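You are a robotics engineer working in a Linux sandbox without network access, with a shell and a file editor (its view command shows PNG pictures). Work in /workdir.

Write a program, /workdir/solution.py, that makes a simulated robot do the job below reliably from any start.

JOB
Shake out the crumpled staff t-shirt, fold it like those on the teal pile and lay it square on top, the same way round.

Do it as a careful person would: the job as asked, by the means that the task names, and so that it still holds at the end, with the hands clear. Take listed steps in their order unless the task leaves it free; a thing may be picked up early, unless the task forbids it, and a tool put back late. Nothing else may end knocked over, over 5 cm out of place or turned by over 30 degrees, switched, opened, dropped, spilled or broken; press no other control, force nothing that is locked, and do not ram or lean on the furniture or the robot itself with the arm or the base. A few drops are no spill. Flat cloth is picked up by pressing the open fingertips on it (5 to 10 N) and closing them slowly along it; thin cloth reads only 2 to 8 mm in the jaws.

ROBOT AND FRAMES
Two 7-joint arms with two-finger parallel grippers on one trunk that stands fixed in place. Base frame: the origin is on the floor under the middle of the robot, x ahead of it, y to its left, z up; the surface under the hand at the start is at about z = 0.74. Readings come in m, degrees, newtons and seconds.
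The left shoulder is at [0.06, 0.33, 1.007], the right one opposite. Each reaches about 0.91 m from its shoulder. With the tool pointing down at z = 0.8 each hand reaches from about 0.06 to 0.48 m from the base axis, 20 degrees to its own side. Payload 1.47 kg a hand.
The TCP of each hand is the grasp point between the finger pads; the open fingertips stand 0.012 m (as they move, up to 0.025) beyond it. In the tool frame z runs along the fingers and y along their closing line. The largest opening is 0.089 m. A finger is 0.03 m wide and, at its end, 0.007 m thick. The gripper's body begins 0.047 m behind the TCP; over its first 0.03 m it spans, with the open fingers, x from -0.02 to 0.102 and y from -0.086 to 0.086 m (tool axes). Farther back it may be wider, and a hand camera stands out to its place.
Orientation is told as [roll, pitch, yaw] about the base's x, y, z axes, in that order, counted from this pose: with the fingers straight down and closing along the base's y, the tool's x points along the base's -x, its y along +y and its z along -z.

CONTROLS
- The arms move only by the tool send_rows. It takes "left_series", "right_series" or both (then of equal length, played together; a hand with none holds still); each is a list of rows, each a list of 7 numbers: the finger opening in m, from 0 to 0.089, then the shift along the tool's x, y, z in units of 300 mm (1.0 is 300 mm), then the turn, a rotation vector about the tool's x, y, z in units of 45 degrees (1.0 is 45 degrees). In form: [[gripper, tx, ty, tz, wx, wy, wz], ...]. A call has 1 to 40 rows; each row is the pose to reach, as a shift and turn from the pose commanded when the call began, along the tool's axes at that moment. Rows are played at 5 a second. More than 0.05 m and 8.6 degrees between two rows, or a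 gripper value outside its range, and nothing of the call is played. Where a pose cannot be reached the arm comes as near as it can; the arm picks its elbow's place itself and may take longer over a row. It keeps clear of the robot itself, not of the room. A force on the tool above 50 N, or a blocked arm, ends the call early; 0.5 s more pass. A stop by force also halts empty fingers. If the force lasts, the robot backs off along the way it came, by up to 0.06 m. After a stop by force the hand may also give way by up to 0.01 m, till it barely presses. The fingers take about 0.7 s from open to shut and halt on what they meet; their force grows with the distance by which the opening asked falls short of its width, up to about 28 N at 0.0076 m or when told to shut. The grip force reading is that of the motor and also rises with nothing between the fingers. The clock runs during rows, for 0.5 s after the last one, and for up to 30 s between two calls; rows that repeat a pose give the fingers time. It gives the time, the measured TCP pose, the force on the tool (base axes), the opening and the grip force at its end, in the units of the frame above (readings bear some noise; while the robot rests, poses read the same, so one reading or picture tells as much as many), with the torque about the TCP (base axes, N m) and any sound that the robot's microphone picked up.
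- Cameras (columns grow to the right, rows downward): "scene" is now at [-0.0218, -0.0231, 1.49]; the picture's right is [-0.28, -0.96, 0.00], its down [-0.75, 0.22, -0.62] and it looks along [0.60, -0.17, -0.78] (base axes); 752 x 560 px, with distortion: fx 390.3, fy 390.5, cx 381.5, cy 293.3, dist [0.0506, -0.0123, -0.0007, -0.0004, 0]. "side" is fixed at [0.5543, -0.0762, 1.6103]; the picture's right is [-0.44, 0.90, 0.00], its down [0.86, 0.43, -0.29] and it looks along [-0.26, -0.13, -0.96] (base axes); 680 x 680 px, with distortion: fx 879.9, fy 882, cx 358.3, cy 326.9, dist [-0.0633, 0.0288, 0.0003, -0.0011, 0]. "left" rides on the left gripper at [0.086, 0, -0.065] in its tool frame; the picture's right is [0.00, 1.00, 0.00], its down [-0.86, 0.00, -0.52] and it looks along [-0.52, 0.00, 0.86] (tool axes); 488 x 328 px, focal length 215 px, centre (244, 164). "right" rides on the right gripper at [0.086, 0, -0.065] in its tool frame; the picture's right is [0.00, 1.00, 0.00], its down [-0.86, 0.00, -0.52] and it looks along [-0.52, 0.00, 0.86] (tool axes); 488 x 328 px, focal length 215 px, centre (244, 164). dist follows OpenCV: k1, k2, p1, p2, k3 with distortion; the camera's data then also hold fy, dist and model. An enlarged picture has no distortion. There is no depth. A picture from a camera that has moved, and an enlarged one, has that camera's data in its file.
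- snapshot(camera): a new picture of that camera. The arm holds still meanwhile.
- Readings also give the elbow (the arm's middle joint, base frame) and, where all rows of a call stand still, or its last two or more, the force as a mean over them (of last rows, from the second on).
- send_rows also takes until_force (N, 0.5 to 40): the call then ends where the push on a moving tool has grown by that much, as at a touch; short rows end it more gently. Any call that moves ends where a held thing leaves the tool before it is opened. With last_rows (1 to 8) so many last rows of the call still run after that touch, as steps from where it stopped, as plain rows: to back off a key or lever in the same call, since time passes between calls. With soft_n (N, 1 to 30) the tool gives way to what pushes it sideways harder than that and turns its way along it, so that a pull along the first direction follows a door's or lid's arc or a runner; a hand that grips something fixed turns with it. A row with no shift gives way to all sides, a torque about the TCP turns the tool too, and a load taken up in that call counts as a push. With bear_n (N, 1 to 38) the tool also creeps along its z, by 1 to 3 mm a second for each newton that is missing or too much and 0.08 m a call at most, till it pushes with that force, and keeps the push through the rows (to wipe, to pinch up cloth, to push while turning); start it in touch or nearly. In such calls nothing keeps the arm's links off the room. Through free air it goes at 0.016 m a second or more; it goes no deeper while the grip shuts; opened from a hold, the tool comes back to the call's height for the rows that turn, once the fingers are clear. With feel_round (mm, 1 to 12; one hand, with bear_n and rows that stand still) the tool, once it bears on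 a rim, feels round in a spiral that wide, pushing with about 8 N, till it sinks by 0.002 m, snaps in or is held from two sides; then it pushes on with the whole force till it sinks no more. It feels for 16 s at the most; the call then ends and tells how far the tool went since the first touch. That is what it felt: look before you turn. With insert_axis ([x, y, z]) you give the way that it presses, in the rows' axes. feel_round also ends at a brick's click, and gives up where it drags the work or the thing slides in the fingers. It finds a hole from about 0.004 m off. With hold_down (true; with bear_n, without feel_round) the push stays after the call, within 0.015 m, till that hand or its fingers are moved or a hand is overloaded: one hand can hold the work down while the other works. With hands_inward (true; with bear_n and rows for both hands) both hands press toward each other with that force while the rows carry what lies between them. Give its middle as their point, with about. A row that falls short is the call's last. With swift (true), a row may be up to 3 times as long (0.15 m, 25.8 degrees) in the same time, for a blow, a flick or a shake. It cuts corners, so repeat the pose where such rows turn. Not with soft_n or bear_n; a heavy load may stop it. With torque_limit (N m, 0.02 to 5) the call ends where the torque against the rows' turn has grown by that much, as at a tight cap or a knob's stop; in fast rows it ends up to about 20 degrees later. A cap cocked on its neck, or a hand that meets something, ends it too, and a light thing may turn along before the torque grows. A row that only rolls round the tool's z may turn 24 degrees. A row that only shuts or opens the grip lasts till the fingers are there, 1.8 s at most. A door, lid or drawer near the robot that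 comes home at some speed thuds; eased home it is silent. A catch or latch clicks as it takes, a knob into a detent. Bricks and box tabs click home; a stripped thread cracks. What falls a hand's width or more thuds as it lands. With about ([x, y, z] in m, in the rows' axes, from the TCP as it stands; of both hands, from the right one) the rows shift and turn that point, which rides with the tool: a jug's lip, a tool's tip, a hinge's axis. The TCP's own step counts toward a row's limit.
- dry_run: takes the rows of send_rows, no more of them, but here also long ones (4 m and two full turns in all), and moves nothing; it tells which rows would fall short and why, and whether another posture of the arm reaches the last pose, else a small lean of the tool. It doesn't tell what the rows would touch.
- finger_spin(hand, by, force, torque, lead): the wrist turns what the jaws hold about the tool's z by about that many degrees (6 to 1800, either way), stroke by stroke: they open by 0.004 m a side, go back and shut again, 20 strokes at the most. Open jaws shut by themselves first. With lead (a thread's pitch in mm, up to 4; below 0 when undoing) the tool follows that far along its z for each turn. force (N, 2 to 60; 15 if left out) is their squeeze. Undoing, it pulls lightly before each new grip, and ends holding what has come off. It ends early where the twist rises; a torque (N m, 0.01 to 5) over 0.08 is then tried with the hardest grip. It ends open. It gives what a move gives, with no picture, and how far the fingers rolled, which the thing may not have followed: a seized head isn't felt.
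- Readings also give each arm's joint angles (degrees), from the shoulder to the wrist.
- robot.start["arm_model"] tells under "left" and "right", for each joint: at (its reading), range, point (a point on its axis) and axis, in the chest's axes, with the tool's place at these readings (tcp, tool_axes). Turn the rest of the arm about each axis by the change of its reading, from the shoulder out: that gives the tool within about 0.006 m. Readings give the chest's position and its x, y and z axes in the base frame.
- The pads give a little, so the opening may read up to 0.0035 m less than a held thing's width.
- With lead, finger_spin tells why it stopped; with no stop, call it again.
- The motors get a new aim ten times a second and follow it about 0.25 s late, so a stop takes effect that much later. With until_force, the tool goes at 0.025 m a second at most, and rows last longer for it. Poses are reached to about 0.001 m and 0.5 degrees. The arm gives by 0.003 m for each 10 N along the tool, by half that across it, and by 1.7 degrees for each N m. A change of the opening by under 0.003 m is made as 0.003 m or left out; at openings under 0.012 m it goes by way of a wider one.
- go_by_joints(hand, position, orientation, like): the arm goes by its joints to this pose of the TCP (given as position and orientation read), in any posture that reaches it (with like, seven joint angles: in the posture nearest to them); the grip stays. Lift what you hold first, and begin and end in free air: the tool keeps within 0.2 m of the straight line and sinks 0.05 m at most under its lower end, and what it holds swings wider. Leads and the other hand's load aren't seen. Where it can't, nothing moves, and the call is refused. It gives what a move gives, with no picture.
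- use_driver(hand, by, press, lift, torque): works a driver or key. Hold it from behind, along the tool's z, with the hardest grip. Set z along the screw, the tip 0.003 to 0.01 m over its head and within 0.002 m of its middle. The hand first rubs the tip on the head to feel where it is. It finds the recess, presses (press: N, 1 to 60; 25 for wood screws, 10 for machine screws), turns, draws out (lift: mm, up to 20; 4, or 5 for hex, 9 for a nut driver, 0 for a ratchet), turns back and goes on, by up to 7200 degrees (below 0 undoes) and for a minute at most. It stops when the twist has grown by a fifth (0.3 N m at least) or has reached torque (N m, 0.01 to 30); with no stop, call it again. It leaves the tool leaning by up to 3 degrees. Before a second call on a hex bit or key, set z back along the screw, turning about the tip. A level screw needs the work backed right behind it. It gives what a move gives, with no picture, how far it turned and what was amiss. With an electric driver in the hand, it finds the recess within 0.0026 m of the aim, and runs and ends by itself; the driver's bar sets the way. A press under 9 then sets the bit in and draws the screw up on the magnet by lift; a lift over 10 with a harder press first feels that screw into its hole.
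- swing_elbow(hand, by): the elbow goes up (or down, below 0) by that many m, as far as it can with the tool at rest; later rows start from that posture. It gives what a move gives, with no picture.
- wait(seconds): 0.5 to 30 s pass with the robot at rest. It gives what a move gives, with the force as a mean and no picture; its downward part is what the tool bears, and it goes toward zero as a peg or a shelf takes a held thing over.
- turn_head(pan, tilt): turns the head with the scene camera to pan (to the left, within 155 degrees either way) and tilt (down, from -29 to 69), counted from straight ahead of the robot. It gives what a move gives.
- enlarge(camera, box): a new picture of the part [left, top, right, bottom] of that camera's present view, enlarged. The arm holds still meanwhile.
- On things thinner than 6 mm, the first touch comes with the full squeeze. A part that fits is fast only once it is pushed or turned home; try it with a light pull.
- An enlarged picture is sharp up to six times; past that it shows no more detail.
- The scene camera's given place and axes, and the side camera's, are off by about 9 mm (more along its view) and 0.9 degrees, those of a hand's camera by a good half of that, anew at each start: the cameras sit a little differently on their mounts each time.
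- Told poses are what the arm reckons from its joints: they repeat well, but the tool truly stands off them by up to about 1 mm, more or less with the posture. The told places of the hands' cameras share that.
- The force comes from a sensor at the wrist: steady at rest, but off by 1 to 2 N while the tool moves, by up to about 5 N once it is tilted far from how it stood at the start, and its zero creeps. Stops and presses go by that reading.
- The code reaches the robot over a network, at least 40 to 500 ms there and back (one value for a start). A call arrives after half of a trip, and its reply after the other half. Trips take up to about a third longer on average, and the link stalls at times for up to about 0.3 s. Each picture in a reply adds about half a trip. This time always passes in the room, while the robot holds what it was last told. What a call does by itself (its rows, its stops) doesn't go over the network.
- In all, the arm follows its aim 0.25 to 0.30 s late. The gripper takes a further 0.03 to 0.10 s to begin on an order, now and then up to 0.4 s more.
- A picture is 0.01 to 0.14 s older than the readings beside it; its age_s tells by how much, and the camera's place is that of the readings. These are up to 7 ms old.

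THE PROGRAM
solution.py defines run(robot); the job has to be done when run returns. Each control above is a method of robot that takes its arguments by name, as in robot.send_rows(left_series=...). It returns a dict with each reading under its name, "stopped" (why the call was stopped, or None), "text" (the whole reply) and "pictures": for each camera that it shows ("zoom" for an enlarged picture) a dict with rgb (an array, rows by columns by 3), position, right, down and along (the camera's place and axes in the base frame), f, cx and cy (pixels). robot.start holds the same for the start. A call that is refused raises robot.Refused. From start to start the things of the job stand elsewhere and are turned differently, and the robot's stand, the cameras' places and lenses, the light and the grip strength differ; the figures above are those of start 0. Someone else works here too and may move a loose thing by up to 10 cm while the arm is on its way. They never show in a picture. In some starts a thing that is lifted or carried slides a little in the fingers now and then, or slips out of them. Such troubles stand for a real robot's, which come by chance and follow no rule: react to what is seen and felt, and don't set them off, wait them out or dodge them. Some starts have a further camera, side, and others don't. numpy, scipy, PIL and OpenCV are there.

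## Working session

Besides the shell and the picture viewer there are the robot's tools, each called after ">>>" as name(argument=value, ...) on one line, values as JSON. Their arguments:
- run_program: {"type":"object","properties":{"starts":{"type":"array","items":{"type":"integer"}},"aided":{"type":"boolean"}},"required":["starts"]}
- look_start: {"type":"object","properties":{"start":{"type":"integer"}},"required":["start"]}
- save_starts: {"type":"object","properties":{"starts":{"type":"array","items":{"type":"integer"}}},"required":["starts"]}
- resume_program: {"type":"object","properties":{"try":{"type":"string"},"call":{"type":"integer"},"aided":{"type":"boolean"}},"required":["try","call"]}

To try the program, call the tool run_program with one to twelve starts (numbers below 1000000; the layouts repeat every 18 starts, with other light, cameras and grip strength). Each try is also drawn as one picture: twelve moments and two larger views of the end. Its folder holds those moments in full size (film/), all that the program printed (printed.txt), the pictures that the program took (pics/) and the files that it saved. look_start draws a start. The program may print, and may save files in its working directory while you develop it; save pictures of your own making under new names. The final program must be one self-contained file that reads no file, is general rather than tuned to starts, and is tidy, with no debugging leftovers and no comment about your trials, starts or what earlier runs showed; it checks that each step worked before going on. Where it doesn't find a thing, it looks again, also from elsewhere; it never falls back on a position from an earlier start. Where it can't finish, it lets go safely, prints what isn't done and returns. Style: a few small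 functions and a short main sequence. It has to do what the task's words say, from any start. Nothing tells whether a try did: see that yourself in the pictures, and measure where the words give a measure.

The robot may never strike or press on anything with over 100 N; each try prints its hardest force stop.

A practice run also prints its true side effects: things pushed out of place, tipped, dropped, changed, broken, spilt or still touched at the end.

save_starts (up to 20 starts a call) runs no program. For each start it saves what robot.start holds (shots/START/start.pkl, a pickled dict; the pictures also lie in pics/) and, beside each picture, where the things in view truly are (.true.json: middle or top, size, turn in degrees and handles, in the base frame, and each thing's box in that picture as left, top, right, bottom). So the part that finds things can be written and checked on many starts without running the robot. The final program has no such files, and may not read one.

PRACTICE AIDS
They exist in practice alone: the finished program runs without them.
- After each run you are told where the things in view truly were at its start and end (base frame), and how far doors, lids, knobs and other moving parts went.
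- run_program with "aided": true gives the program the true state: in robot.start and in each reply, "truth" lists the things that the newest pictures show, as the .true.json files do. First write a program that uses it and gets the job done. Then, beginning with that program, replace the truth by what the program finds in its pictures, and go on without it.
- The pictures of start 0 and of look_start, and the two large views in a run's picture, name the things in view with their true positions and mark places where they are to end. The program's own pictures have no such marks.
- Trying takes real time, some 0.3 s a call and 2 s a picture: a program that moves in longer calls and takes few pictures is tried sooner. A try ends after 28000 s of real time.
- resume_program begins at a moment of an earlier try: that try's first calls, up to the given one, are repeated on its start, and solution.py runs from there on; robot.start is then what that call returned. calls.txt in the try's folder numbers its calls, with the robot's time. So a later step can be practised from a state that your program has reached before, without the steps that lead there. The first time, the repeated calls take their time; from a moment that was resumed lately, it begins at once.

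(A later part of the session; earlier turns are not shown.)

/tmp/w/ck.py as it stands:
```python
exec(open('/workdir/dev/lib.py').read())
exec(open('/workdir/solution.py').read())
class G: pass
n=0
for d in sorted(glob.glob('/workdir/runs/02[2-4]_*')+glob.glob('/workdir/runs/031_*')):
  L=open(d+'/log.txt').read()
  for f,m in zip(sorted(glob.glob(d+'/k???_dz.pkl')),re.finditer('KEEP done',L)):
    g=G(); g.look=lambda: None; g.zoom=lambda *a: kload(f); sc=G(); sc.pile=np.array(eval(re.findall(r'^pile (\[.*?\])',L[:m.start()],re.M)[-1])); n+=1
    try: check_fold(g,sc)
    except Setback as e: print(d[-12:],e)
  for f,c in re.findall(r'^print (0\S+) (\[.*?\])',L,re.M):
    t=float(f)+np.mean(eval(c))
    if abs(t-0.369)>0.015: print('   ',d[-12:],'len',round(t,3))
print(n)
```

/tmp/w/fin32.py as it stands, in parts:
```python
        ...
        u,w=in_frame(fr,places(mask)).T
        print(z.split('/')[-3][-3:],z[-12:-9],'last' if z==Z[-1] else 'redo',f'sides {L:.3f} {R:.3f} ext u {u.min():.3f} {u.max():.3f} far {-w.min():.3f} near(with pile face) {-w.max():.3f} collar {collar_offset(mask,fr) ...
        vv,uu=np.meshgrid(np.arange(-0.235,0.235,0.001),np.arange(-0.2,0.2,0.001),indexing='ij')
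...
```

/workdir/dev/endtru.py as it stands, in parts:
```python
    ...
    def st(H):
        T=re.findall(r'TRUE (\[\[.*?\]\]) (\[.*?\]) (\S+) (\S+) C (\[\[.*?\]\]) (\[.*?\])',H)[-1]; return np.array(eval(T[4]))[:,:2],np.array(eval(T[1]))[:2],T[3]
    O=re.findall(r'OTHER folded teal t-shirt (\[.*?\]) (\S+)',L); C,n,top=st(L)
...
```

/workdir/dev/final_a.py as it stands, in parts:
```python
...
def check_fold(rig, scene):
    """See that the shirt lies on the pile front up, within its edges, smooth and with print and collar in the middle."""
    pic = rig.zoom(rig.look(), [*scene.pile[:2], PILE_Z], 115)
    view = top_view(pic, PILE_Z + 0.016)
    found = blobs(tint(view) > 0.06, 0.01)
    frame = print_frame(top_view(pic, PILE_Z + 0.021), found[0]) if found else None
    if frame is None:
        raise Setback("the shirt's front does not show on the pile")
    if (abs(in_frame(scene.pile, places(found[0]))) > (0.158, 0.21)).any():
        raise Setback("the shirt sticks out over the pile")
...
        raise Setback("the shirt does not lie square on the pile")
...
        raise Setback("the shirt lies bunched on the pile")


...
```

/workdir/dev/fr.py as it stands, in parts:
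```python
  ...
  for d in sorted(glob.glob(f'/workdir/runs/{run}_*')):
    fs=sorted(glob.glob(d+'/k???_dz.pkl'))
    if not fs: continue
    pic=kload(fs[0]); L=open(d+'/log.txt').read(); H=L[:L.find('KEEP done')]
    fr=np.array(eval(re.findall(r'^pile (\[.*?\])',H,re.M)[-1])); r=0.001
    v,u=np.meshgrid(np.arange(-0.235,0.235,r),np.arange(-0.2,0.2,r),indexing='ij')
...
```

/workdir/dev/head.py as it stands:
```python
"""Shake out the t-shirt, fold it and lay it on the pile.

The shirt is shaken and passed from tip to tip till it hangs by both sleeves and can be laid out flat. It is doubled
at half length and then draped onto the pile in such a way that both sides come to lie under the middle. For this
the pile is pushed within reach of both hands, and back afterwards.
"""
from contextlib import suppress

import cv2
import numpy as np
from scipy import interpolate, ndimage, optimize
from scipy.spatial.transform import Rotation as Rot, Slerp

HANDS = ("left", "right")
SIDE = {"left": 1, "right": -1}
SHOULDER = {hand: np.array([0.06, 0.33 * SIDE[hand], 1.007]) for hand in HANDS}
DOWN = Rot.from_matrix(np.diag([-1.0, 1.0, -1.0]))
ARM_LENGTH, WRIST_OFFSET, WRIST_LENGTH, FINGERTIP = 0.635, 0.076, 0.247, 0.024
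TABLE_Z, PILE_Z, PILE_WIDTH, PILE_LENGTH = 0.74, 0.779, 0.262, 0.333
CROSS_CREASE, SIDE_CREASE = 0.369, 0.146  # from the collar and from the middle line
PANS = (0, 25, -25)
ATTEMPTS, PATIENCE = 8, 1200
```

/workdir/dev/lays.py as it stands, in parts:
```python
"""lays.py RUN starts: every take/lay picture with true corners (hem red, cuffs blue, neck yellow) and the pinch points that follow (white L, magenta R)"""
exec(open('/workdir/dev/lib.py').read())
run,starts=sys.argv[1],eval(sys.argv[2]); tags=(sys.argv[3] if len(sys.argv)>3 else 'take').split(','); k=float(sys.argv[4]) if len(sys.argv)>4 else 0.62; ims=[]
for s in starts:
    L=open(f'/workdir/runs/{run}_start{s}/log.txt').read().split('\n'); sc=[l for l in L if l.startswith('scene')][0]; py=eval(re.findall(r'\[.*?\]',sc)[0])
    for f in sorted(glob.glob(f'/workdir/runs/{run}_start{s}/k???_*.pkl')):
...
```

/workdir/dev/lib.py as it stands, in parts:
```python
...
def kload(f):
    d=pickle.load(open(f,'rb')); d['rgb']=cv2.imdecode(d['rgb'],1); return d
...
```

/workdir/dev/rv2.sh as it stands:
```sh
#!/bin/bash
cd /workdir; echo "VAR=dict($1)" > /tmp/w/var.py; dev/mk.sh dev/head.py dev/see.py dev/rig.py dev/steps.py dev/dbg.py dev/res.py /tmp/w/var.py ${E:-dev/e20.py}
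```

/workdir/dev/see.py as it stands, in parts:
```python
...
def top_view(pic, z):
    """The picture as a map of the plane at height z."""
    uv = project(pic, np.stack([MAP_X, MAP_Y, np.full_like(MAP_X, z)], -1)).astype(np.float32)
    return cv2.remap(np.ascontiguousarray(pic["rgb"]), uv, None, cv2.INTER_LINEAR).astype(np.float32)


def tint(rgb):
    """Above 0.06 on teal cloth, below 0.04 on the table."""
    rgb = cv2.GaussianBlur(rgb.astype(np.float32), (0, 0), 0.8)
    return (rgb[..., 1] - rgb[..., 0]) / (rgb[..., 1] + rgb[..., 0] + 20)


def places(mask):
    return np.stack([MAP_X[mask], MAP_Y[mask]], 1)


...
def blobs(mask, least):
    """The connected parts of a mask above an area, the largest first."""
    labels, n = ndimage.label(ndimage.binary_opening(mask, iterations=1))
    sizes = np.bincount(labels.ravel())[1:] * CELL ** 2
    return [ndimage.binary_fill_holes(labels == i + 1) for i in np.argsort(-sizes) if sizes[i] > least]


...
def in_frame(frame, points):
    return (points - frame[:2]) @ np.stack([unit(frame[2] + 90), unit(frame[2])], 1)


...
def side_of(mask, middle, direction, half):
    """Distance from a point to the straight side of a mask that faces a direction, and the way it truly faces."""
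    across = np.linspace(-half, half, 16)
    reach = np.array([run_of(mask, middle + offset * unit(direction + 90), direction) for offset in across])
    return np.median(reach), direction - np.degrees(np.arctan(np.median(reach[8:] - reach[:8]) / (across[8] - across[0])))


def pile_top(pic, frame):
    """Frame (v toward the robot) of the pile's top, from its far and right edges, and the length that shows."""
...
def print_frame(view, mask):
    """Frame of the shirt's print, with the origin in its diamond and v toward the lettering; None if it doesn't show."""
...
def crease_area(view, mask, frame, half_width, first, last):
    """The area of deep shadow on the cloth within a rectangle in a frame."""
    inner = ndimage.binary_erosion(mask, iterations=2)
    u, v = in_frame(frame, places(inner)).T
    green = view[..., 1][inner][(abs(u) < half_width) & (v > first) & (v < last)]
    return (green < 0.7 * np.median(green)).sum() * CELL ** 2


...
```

View /workdir/dev/m.png

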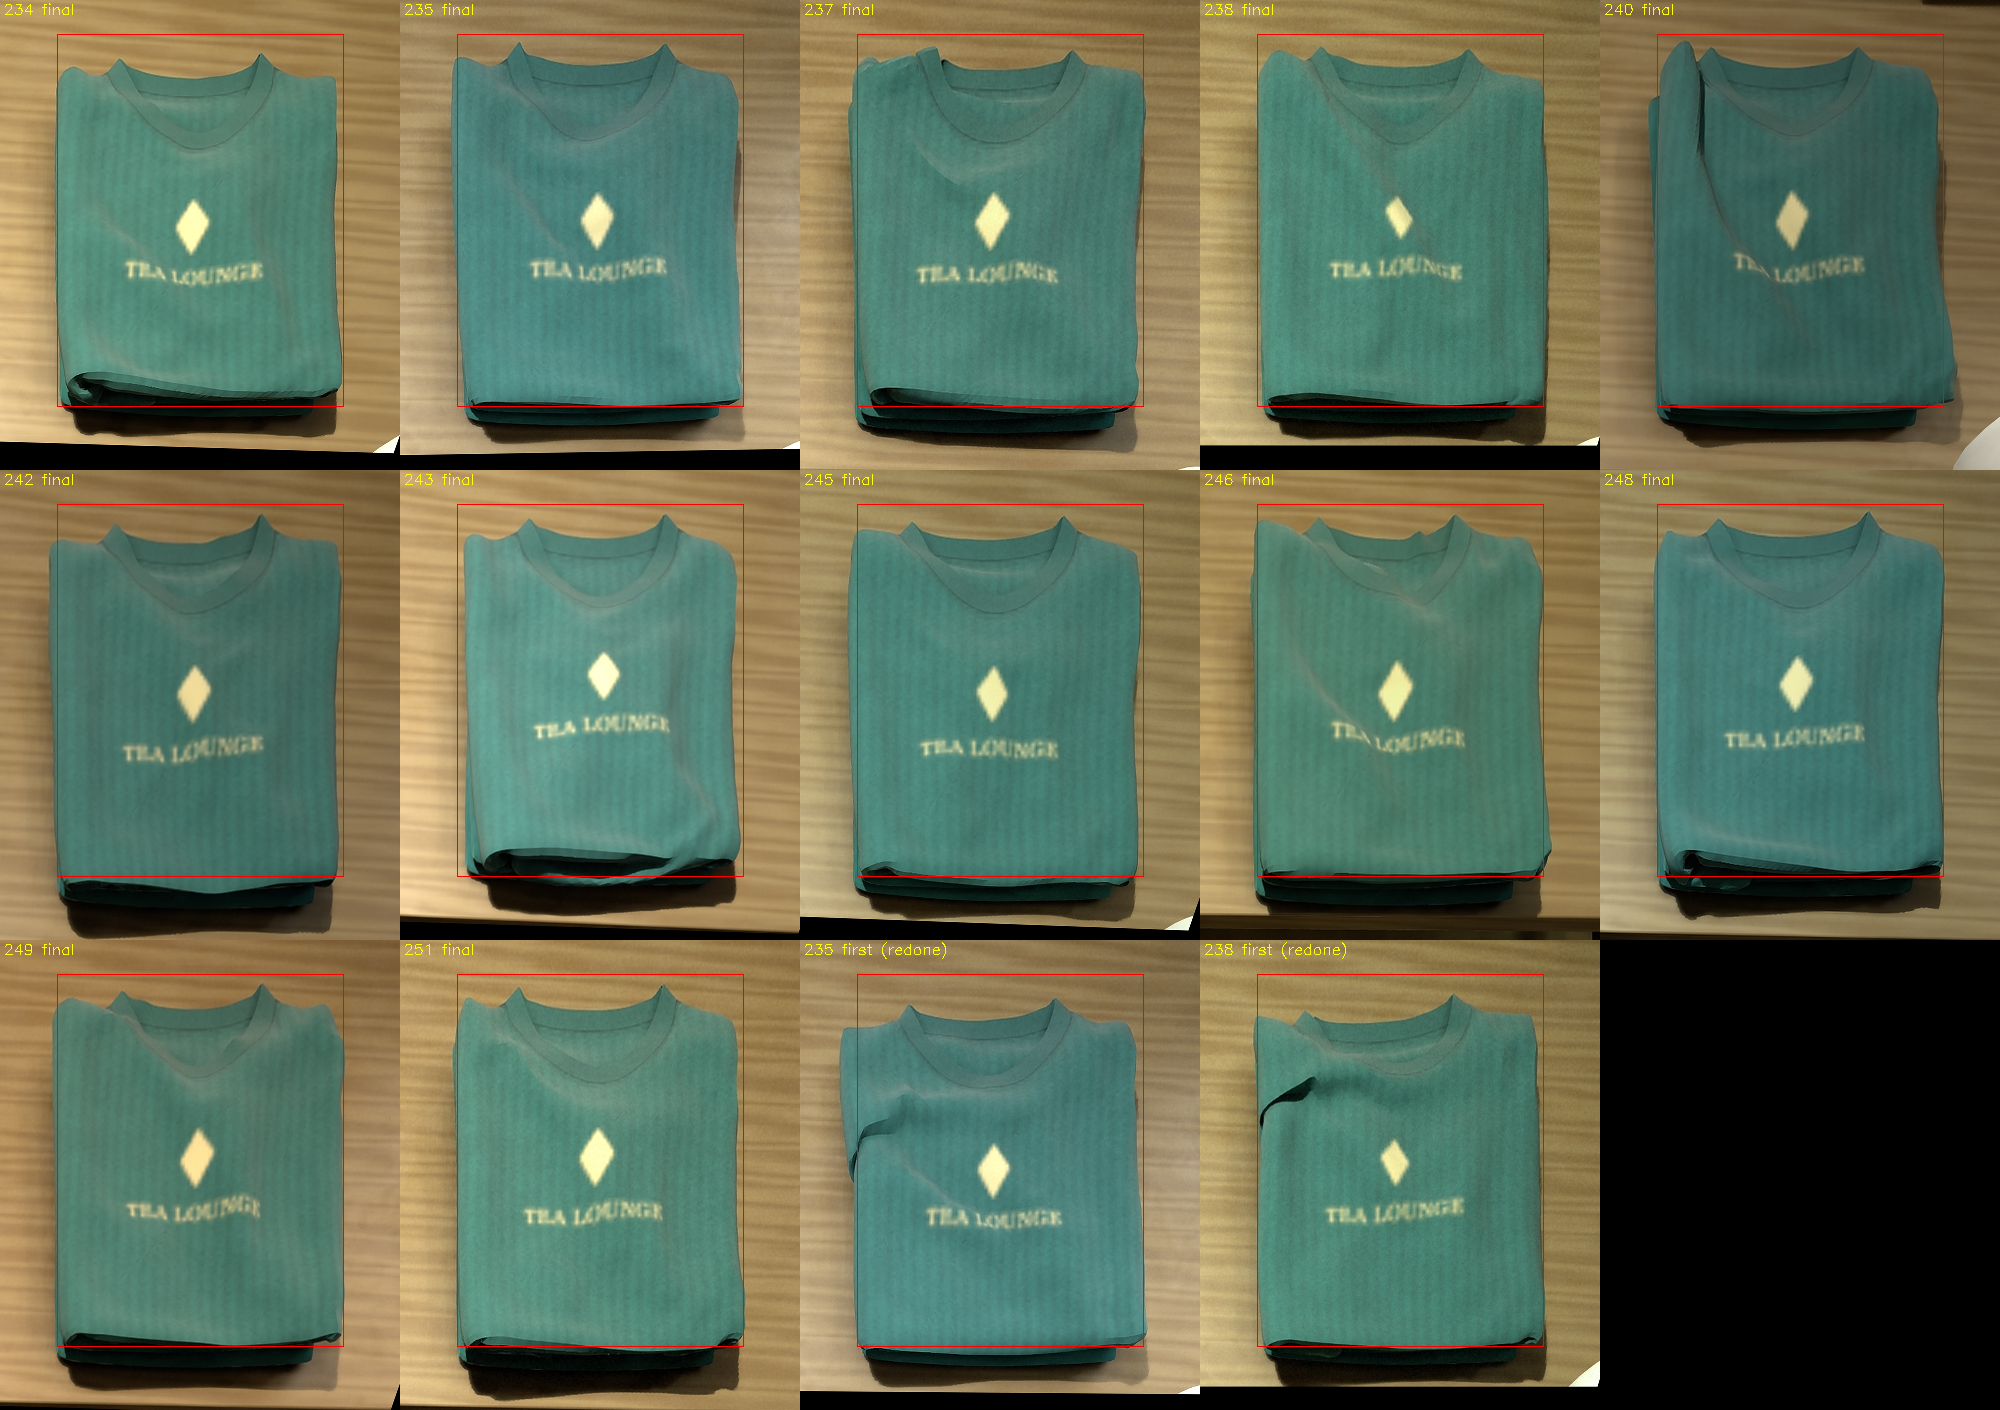

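View /workdir/dev/m1.png

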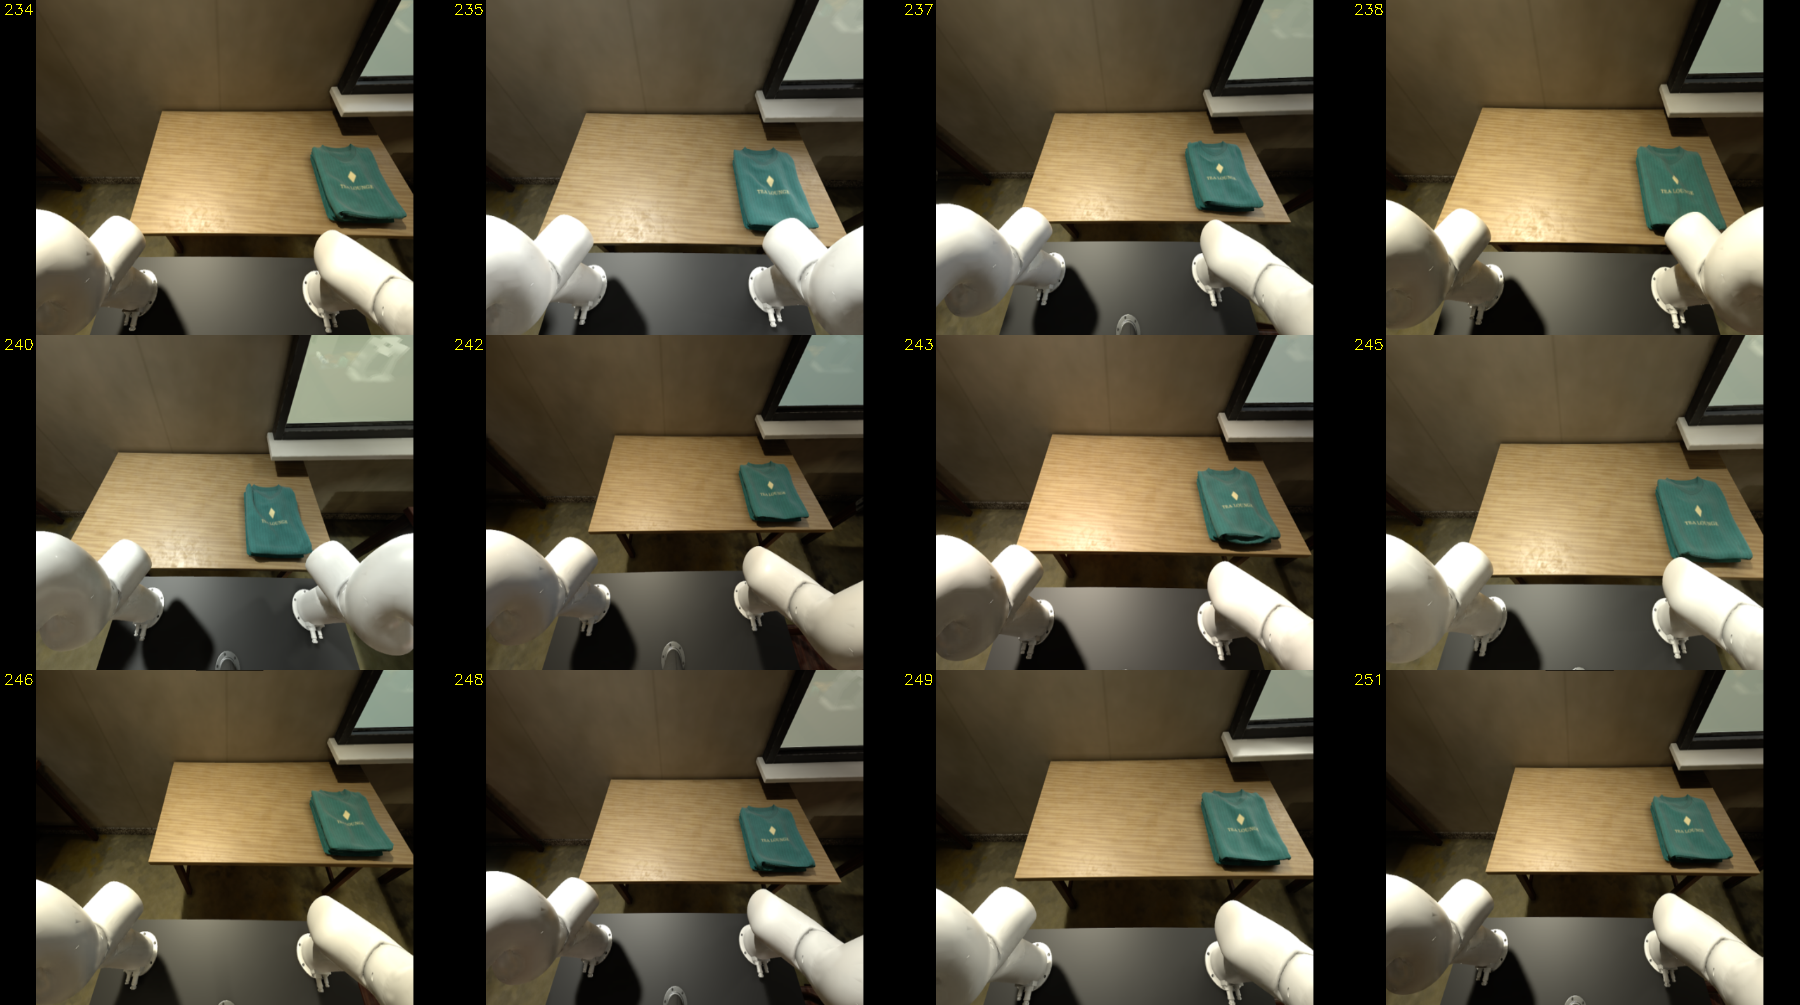

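```bash
cd /workdir; cat > /tmp/w/ft.py <<'E'
exec(open('/workdir/dev/lib.py').read())
def load(f):
    d={k:(np.array(v) if isinstance(v,list) else v) for k,v in json.load(open(f[:-4]+'.json')).items()}; d['rgb']=cv2.imread(f)[:,:,::-1].copy(); return d
cases=[]
for d in sorted(glob.glob('/workdir/runs/032_*')):
    P=sorted(glob.glob(d+'/pics/*.png'))
    for z in [p for p in P if 'zoom' in p][4:]:
        pushed=load(P[P.index(z)-2]); pic=load(z); c=places(blobs(tint(top_view(pic,0.795))>0.06,0.01)[0]).mean(0)
        fr,_=pile_top(pushed,np.r_[c,180]); fr,_=pile_top(pushed,fr); cases.append((d[-12:],pic,fr,''))
for d in sorted(glob.glob('/workdir/runs/024_*')+glob.glob('/workdir/runs/031_*')+glob.glob('/workdir/runs/023_*')):
    L=open(d+'/log.txt').read()
    for f,m in zip(sorted(glob.glob(d+'/k???_dz.pkl')),re.finditer('KEEP done',L)):
        H=L[:m.start()]; T=re.findall(r'TRUE (\[\[.*?\]\]) (\[.*?\]) (\S+) (\S+) C',H)[-1]
        cases.append((d[-12:],kload(f),np.array(eval(re.findall(r'^pile (\[.*?\])',H,re.M)[-1])),T[3]))
rows=[]
for n,pic,fr,top in cases:
    v=top_view(pic,0.795); mask=blobs(tint(v)>0.06,0.01)[0]; pf=print_frame(top_view(pic,0.8),mask); p=in_frame(fr,pf[:2])
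    w=sum(side_of(mask,fr[:2],fr[2]+t,0.13)[0] for t in (-90,90))
    a=[crease_area(v,mask,fr,0.135,-0.21,e)*1e4 for e in (0.14,0.15,0.16)]
    rows.append((p[1],f"{n} print {p[0]:.3f} {p[1]:.3f} width {w:.3f} crease {np.round(a,1)} top {top}"))
for _,r in sorted(rows): print(r)
E
python3 /tmp/w/ft.py
```

```text
024_start212 print -0.001 -0.035 width 0.281 crease [0.2 0.2 0.6] top 0.822
032_start243 print 0.002 -0.027 width 0.269 crease [ 0.4  7.9 30.1] top 
023_start197 print 0.002 -0.024 width 0.287 crease [0.2 1.  6.1] top 0.821
024_start206 print -0.005 -0.023 width 0.286 crease [0. 0. 2.] top 0.815
023_start184 print -0.001 -0.022 width 0.284 crease [33.8 34.  37.3] top 0.83
031_start233 print -0.004 -0.020 width 0.283 crease [13.7 13.7 13.7] top 0.824
031_start218 print -0.009 -0.019 width 0.288 crease [0.3 0.3 0.8] top 0.815
023_start185 print -0.002 -0.019 width 0.295 crease [0.2 0.2 0.2] top 0.818
032_start248 print -0.005 -0.018 width 0.285 crease [ 0.3  1.3 10.4] top 
031_start221 print -0.005 -0.018 width 0.285 crease [0.8 1.1 3. ] top 0.816
023_start190 print -0.002 -0.018 width 0.286 crease [0.5 0.5 0.5] top 0.815
031_start219 print -0.001 -0.017 width 0.285 crease [0.6 0.6 0.6] top 0.815
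024_start205 print -0.004 -0.016 width 0.287 crease [0. 0. 0.] top 0.813
023_start186 print -0.004 -0.016 width 0.292 crease [0.1 0.1 0.1] top 0.817
032_start238 print -0.003 -0.015 width 0.288 crease [0.1 0.1 1.9] top 
031_start216 print -0.009 -0.015 width 0.287 crease [0.5 0.5 0.5] top 0.818
024_start210 print -0.007 -0.015 width 0.289 crease [0.  0.  0.8] top 0.812
032_start251 print -0.006 -0.015 width 0.281 crease [0.2 0.2 0.4] top 
023_start180 print -0.006 -0.014 width 0.289 crease [0.3 0.3 0.3] top 0.814
024_start198 print -0.004 -0.014 width 0.280 crease [0.7 0.7 1. ] top 0.817
031_start224 print -0.011 -0.014 width 0.280 crease [0.  0.  2.6] top 0.816
032_start249 print -0.005 -0.014 width 0.286 crease [0.7 0.7 1.6] top 
023_start181 print -0.003 -0.013 width 0.286 crease [0.4 0.4 0.4] top 0.816
023_start188 print -0.001 -0.013 width 0.286 crease [0.1 0.1 0.6] top 0.815
032_start240 print -0.010 -0.013 width 0.285 crease [5. 5. 5.] top 
031_start229 print -0.005 -0.013 width 0.283 crease [0.1 0.1 0.1] top 0.811
032_start235 print -0.004 -0.012 width 0.283 crease [1.2 1.2 1.2] top 
031_start224 print -0.001 -0.012 width 0.286 crease [0.1 0.1 0.1] top 0.818
024_start199 print -0.014 -0.012 width 0.278 crease [0.3 0.4 0.6] top 0.819
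024_start207 print -0.008 -0.012 width 0.287 crease [0. 0. 0.] top 0.812
024_start202 print -0.007 -0.012 width 0.285 crease [0.6 0.7 0.7] top 0.813
031_start228 print -0.002 -0.012 width 0.290 crease [0.2 0.5 1.2] top 0.816
032_start237 print -0.010 -0.011 width 0.283 crease [1.  1.  4.8] top 
024_start214 print -0.006 -0.011 width 0.282 crease [0.2 0.2 0.2] top 0.815
024_start204 print -0.011 -0.011 width 0.284 crease [0.3 0.5 0.5] top 0.814
032_start238 print -0.007 -0.011 width 0.282 crease [7.3 7.3 7.5] top 
024_start209 print -0.007 -0.010 width 0.280 crease [0.5 0.5 1.3] top 0.814
032_start246 print -0.007 -0.010 width 0.288 crease [0. 0. 0.] top 
031_start231 print -0.006 -0.010 width 0.289 crease [0.1 0.1 0.2] top 0.812
031_start230 print -0.006 -0.009 width 0.288 crease [0.1 0.1 0.1] top 0.814
032_start245 print -0.010 -0.009 width 0.288 crease [0.6 0.6 0.6] top 
032_start242 print -0.008 -0.008 width 0.283 crease [0.4 0.4 0.4] top 
031_start222 print -0.008 -0.008 width 0.288 crease [1. 1. 1.] top 0.815
031_start231 print -0.006 -0.007 width 0.278 crease [0.2 0.2 0.2] top 0.817
031_start221 print -0.006 -0.007 width 0.287 crease [0.3 0.3 0.7] top 0.817
023_start183 print -0.004 -0.006 width 0.286 crease [0.6 0.6 0.6] top 0.816
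032_start234 print -0.010 -0.006 width 0.280 crease [ 0.6  4.5 18.7] top 
031_start222 print -0.007 -0.006 width 0.291 crease [7.8 7.8 7.8] top 0.821
031_start226 print -0.004 -0.006 width 0.290 crease [0.6 0.6 1.3] top 0.818
031_start216 print -0.005 -0.004 width 0.284 crease [0.6 0.6 3.6] top 0.819
031_start233 print -0.004 -0.004 width 0.285 crease [0.  0.  0.2] top 0.814
024_start213 print -0.006 -0.003 width 0.287 crease [0.1 0.1 1.7] top 0.812
031_start219 print -0.010 -0.003 width 0.284 crease [0.3 0.3 0.6] top 0.823
032_start235 print -0.008 -0.002 width 0.287 crease [3. 3. 3.] top 
031_start230 print -0.007 -0.000 width 0.290 crease [0.1 0.1 0.1] top 0.813
```

```bash
cd /workdir; python3 - <<'E'
def rep(a,b):
    global s
    assert s.count(a)==1,a
    s=s.replace(a,b)
s=open('dev/steps.py').read()
rep("0.135, -0.21, 0.14) > 0.00045","0.135, -0.21, 0.15) > 0.00025")
rep("(-0.002, -0.016)).max() > 0.022","(-0.005, -0.013)).max() > 0.017")
open('dev/steps.py','w').write(s)
E
dev/mk.sh dev/head.py dev/see.py dev/rig.py dev/steps.py; diff solution.py dev/final_a.py; python3 /tmp/w/ck.py | grep -v " len "; cp solution.py dev/final_b.py
```

```text
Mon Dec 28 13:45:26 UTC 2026
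758c758
<     if abs(in_frame(scene.pile, frame[:2]) - (-0.005, -0.013)).max() > 0.017 or abs(collar_offset(found[0], scene.pile)) > 0.022:
---
>     if abs(in_frame(scene.pile, frame[:2]) - (-0.002, -0.016)).max() > 0.022 or abs(collar_offset(found[0], scene.pile)) > 0.022:
760c760
<     if crease_area(view, found[0], scene.pile, 0.135, -0.21, 0.15) > 0.00025:
---
>     if crease_area(view, found[0], scene.pile, 0.135, -0.21, 0.14) > 0.00045:
022_start163 the shirt lies bunched on the pile
022_start165 the shirt lies bunched on the pile
023_start184 the shirt lies bunched on the pile
024_start199 the shirt does not lie square on the pile
024_start212 the shirt does not lie square on the pile
031_start222 the shirt lies bunched on the pile
031_start231 the shirt does not lie square on the pile
031_start233 the shirt lies bunched on the pile
55
```

>>> run_program(starts=[253,254,257,258,259,261,262,264,265,268], aided=false)

```text
start 253: the program ran to its end; ended at 226 s after 85 calls; force stops 0; side effects: none; picture: runs/033_start253/film.png
truly, at the start (base frame, m): teal staff t-shirt middle [0.449, 0.064, 0.782], its own corners (two of the hem, then the upper outer ends) [[0.41, 0.113, 0.742], [0.36, 0.048, 0.741], [0.498, 0.011, 0.741], [0.326, 0.156, 0.741]], the middle of its top edge [0.475, 0.074, 0.748], 13% lying open
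truly, at the end (base frame, m): teal staff t-shirt middle [0.388, -0.421, 0.792], its own corners (two of the hem, then the upper outer ends) [[0.416, -0.394, 0.797], [0.505, -0.449, 0.783], [0.44, -0.386, 0.797], [0.474, -0.487, 0.78]], the middle of its top edge [0.583, -0.424, 0.781], 29% lying open; folded teal t-shirt middle [0.426, -0.427, 0.769], turned -89.0 degrees; folded teal t-shirt middle [0.434, -0.426, 0.749], turned -91.0 degrees
The shirt lies folded on the pile.

start 254: the program ran to its end; ended at 219 s after 83 calls; force stops 0; side effects: none; picture: runs/033_start254/film.png
truly, at the start (base frame, m): teal staff t-shirt middle [0.503, -0.037, 0.782], its own corners (two of the hem, then the upper outer ends) [[0.492, 0.025, 0.742], [0.417, -0.007, 0.741], [0.52, -0.107, 0.741], [0.44, 0.103, 0.741]], the middle of its top edge [0.53, -0.041, 0.748], 13% lying open; folded teal t-shirt middle [0.475, -0.524, 0.769], turned -89.0 degrees; folded teal t-shirt middle [0.481, -0.532, 0.749], turned -91.0 degrees
truly, at the end (base frame, m): teal staff t-shirt middle [0.458, -0.536, 0.791], its own corners (two of the hem, then the upper outer ends) [[0.608, -0.467, 0.781], [0.56, -0.56, 0.788], [0.517, -0.505, 0.784], [0.519, -0.592, 0.783]], the middle of its top edge [0.648, -0.526, 0.781], 30% lying open; folded teal t-shirt middle [0.471, -0.532, 0.769], turned -89.0 degrees; folded teal t-shirt middle [0.478, -0.531, 0.749], turned -91.0 degrees
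The shirt lies folded on the pile.

start 257: the program ran to its end; ended at 233 s after 86 calls; force stops 0; side effects: none; picture: runs/033_start257/film.png
truly, at the start (base frame, m): teal staff t-shirt middle [0.495, 0.028, 0.782], its own corners (two of the hem, then the upper outer ends) [[0.47, 0.086, 0.742], [0.404, 0.037, 0.741], [0.528, -0.036, 0.741], [0.401, 0.15, 0.741]], the middle of its top edge [0.522, 0.031, 0.748], 13% lying open; folded teal t-shirt middle [0.425, -0.424, 0.769], turned -89.0 degrees; folded teal t-shirt middle [0.431, -0.432, 0.749], turned -91.0 degrees
truly, at the end (base frame, m): teal staff t-shirt middle [0.406, -0.427, 0.79], its own corners (two of the hem, then the upper outer ends) [[0.533, -0.401, 0.781], [0.537, -0.467, 0.781], [0.454, -0.401, 0.791], [0.486, -0.484, 0.78]], the middle of its top edge [0.595, -0.43, 0.781], 29% lying open; folded teal t-shirt middle [0.427, -0.428, 0.769], turned -89.0 degrees; folded teal t-shirt middle [0.435, -0.425, 0.749], turned -91.0 degrees
The shirt lies folded on the pile.

start 258: the program ran to its end; ended at 251 s after 86 calls; force stops 0; side effects: none; picture: runs/033_start258/film.png
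truly, at the start (base frame, m): teal staff t-shirt middle [0.416, 0.263, 0.782], its own corners (two of the hem, then the upper outer ends) [[0.39, 0.321, 0.742], [0.325, 0.269, 0.741], [0.451, 0.2, 0.741], [0.319, 0.382, 0.741]], the middle of its top edge [0.444, 0.267, 0.748], 13% lying open; folded teal t-shirt middle [0.425, -0.224, 0.769], turned -89.0 degrees; folded teal t-shirt middle [0.431, -0.232, 0.749], turned -91.0 degrees
truly, at the end (base frame, m): teal staff t-shirt middle [0.405, -0.231, 0.791], its own corners (two of the hem, then the upper outer ends) [[0.559, -0.163, 0.781], [0.509, -0.246, 0.79], [0.481, -0.212, 0.804], [0.47, -0.29, 0.78]], the middle of its top edge [0.592, -0.222, 0.781], 29% lying open
The shirt lies folded on the pile.

start 259: the program ran to its end; ended at 343 s after 124 calls; force stops 0; side effects: none; picture: runs/033_start259/film.png
truly, at the start (base frame, m): teal staff t-shirt middle [0.506, -0.197, 0.782], its own corners (two of the hem, then the upper outer ends) [[0.48, -0.139, 0.742], [0.415, -0.19, 0.741], [0.541, -0.26, 0.741], [0.41, -0.077, 0.741]], the middle of its top edge [0.534, -0.193, 0.748], 13% lying open; folded teal t-shirt middle [0.475, -0.574, 0.769], turned -89.0 degrees; folded teal t-shirt middle [0.481, -0.582, 0.749], turned -91.0 degrees
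truly, at the end (base frame, m): teal staff t-shirt middle [0.438, -0.579, 0.792], its own corners (two of the hem, then the upper outer ends) [[0.517, -0.602, 0.785], [0.569, -0.633, 0.782], [0.483, -0.548, 0.786], [0.546, -0.636, 0.784]], the middle of its top edge [0.637, -0.588, 0.781], 30% lying open; folded teal t-shirt middle [0.47, -0.579, 0.769], turned -90.0 degrees; folded teal t-shirt middle [0.477, -0.579, 0.749], turned -91.0 degrees
The shirt lies folded on the pile.

start 261: the program ran to its end; ended at 275 s after 99 calls; force stops 0; side effects: none; picture: runs/033_start261/film.png
truly, at the start (base frame, m): teal staff t-shirt middle [0.536, -0.155, 0.782], its own corners (two of the hem, then the upper outer ends) [[0.505, -0.101, 0.742], [0.445, -0.158, 0.741], [0.577, -0.215, 0.741], [0.429, -0.046, 0.741]], the middle of its top edge [0.563, -0.15, 0.748], 13% lying open; folded teal t-shirt middle [0.525, -0.524, 0.769], turned -89.0 degrees
truly, at the end (base frame, m): teal staff t-shirt middle [0.501, -0.528, 0.79], its own corners (two of the hem, then the upper outer ends) [[0.634, -0.489, 0.781], [0.621, -0.557, 0.781], [0.562, -0.498, 0.796], [0.571, -0.585, 0.783]], the middle of its top edge [0.689, -0.533, 0.781], 30% lying open
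The shirt lies folded on the pile.

start 262: the program ran to its end; ended at 210 s after 86 calls; force stops 0; side effects: none; picture: runs/033_start262/film.png
truly, at the start (base frame, m): teal staff t-shirt middle [0.464, 0.168, 0.782], its own corners (two of the hem, then the upper outer ends) [[0.467, 0.231, 0.742], [0.386, 0.214, 0.741], [0.467, 0.096, 0.741], [0.432, 0.317, 0.741]], the middle of its top edge [0.49, 0.158, 0.748], 13% lying open; folded teal t-shirt middle [0.425, -0.324, 0.769], turned -89.0 degrees; folded teal t-shirt middle [0.431, -0.332, 0.749], turned -91.0 degrees
truly, at the end (base frame, m): teal staff t-shirt middle [0.397, -0.328, 0.79], its own corners (two of the hem, then the upper outer ends) [[0.535, -0.291, 0.781], [0.525, -0.376, 0.78], [0.454, -0.299, 0.794], [0.465, -0.384, 0.785]], the middle of its top edge [0.583, -0.327, 0.781], 30% lying open
The shirt lies folded on the pile.

start 264: the program ran to its end; ended at 242 s after 83 calls; force stops 0; side effects: none; picture: runs/033_start264/film.png
truly, at the start (base frame, m): teal staff t-shirt middle [0.654, -0.165, 0.782], its own corners (two of the hem, then the upper outer ends) [[0.649, -0.102, 0.742], [0.57, -0.128, 0.741], [0.664, -0.236, 0.741], [0.604, -0.02, 0.741]], the middle of its top edge [0.68, -0.171, 0.748], 13% lying open; folded teal t-shirt middle [0.625, -0.624, 0.769], turned -89.0 degrees; folded teal t-shirt middle [0.631, -0.632, 0.749], turned -91.0 degrees
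truly, at the end (base frame, m): teal staff t-shirt middle [0.595, -0.631, 0.79], its own corners (two of the hem, then the upper outer ends) [[0.726, -0.6, 0.781], [0.713, -0.666, 0.789], [0.639, -0.605, 0.799], [0.674, -0.686, 0.78]], the middle of its top edge [0.784, -0.638, 0.781], 30% lying open
The shirt lies folded on the pile.

start 265: the program ran to its end; ended at 270 s after 97 calls; force stops 0; side effects: none; picture: runs/033_start265/film.png
truly, at the start (base frame, m): teal staff t-shirt middle [0.557, -0.032, 0.782], its own corners (two of the hem, then the upper outer ends) [[0.527, 0.024, 0.742], [0.466, -0.033, 0.741], [0.597, -0.092, 0.741], [0.451, 0.079, 0.741]], the middle of its top edge [0.584, -0.026, 0.748], 13% lying open; folded teal t-shirt middle [0.525, -0.474, 0.769], turned -89.0 degrees; folded teal t-shirt middle [0.531, -0.482, 0.749], turned -91.0 degrees
truly, at the end (base frame, m): teal staff t-shirt middle [0.494, -0.482, 0.79], its own corners (two of the hem, then the upper outer ends) [[0.62, -0.44, 0.781], [0.618, -0.526, 0.786], [0.548, -0.462, 0.797], [0.564, -0.538, 0.78]], the middle of its top edge [0.685, -0.481, 0.781], 30% lying open
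The shirt lies folded on the pile.

start 268: the program ran to its end; ended at 226 s after 86 calls; force stops 0; side effects: none; picture: runs/033_start268/film.png
truly, at the start (base frame, m): teal staff t-shirt middle [0.493, 0.122, 0.782], its own corners (two of the hem, then the upper outer ends) [[0.459, 0.175, 0.742], [0.402, 0.115, 0.741], [0.536, 0.064, 0.741], [0.38, 0.226, 0.741]], the middle of its top edge [0.52, 0.129, 0.748], 13% lying open; folded teal t-shirt middle [0.425, -0.324, 0.769], turned -89.0 degrees
truly, at the end (base frame, m): teal staff t-shirt middle [0.391, -0.327, 0.792], its own corners (two of the hem, then the upper outer ends) [[0.481, -0.352, 0.795], [0.508, -0.354, 0.789], [0.449, -0.29, 0.79], [0.464, -0.37, 0.788]], the middle of its top edge [0.588, -0.331, 0.781], 30% lying open
The shirt lies folded on the pile.
```

```bash
cd /workdir; cmp solution.py dev/final_b.py && cmp solution.py runs/033_start253/solution.py && echo same; sed 's/032_/033_/; s/0.135,-0.21,0.14)/0.135,-0.21,0.15)/' /tmp/w/fin32.py > /tmp/w/fin33.py; python3 /tmp/w/fin33.py
```

```text
same
253 099 last sides -0.144 0.132 ext u -0.146 0.139 far 0.179 near(with pile face) -0.198 collar -0.011 crease 0.0
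254 097 last sides -0.145 0.144 ext u -0.148 0.145 far 0.200 near(with pile face) -0.194 collar -0.017 crease 1.6
257 100 last sides -0.145 0.135 ext u -0.150 0.142 far 0.187 near(with pile face) -0.195 collar -0.011 crease 0.4
258 100 last sides -0.143 0.136 ext u -0.145 0.138 far 0.193 near(with pile face) -0.193 collar -0.017 crease 0.4
259 143 last sides -0.144 0.141 ext u -0.146 0.146 far 0.189 near(with pile face) -0.191 collar -0.001 crease 0.0
261 114 last sides -0.142 0.139 ext u -0.144 0.144 far 0.187 near(with pile face) -0.190 collar -0.007 crease 1.7
262 099 last sides -0.146 0.142 ext u -0.148 0.146 far 0.181 near(with pile face) -0.190 collar -0.007 crease 0.1
264 099 last sides -0.145 0.138 ext u -0.148 0.143 far 0.193 near(with pile face) -0.190 collar -0.003 crease 0.5
265 114 last sides -0.146 0.142 ext u -0.147 0.148 far 0.184 near(with pile face) -0.198 collar -0.005 crease 0.4
268 099 last sides -0.145 0.139 ext u -0.148 0.143 far 0.186 near(with pile face) -0.197 collar -0.009 crease 2.8
```

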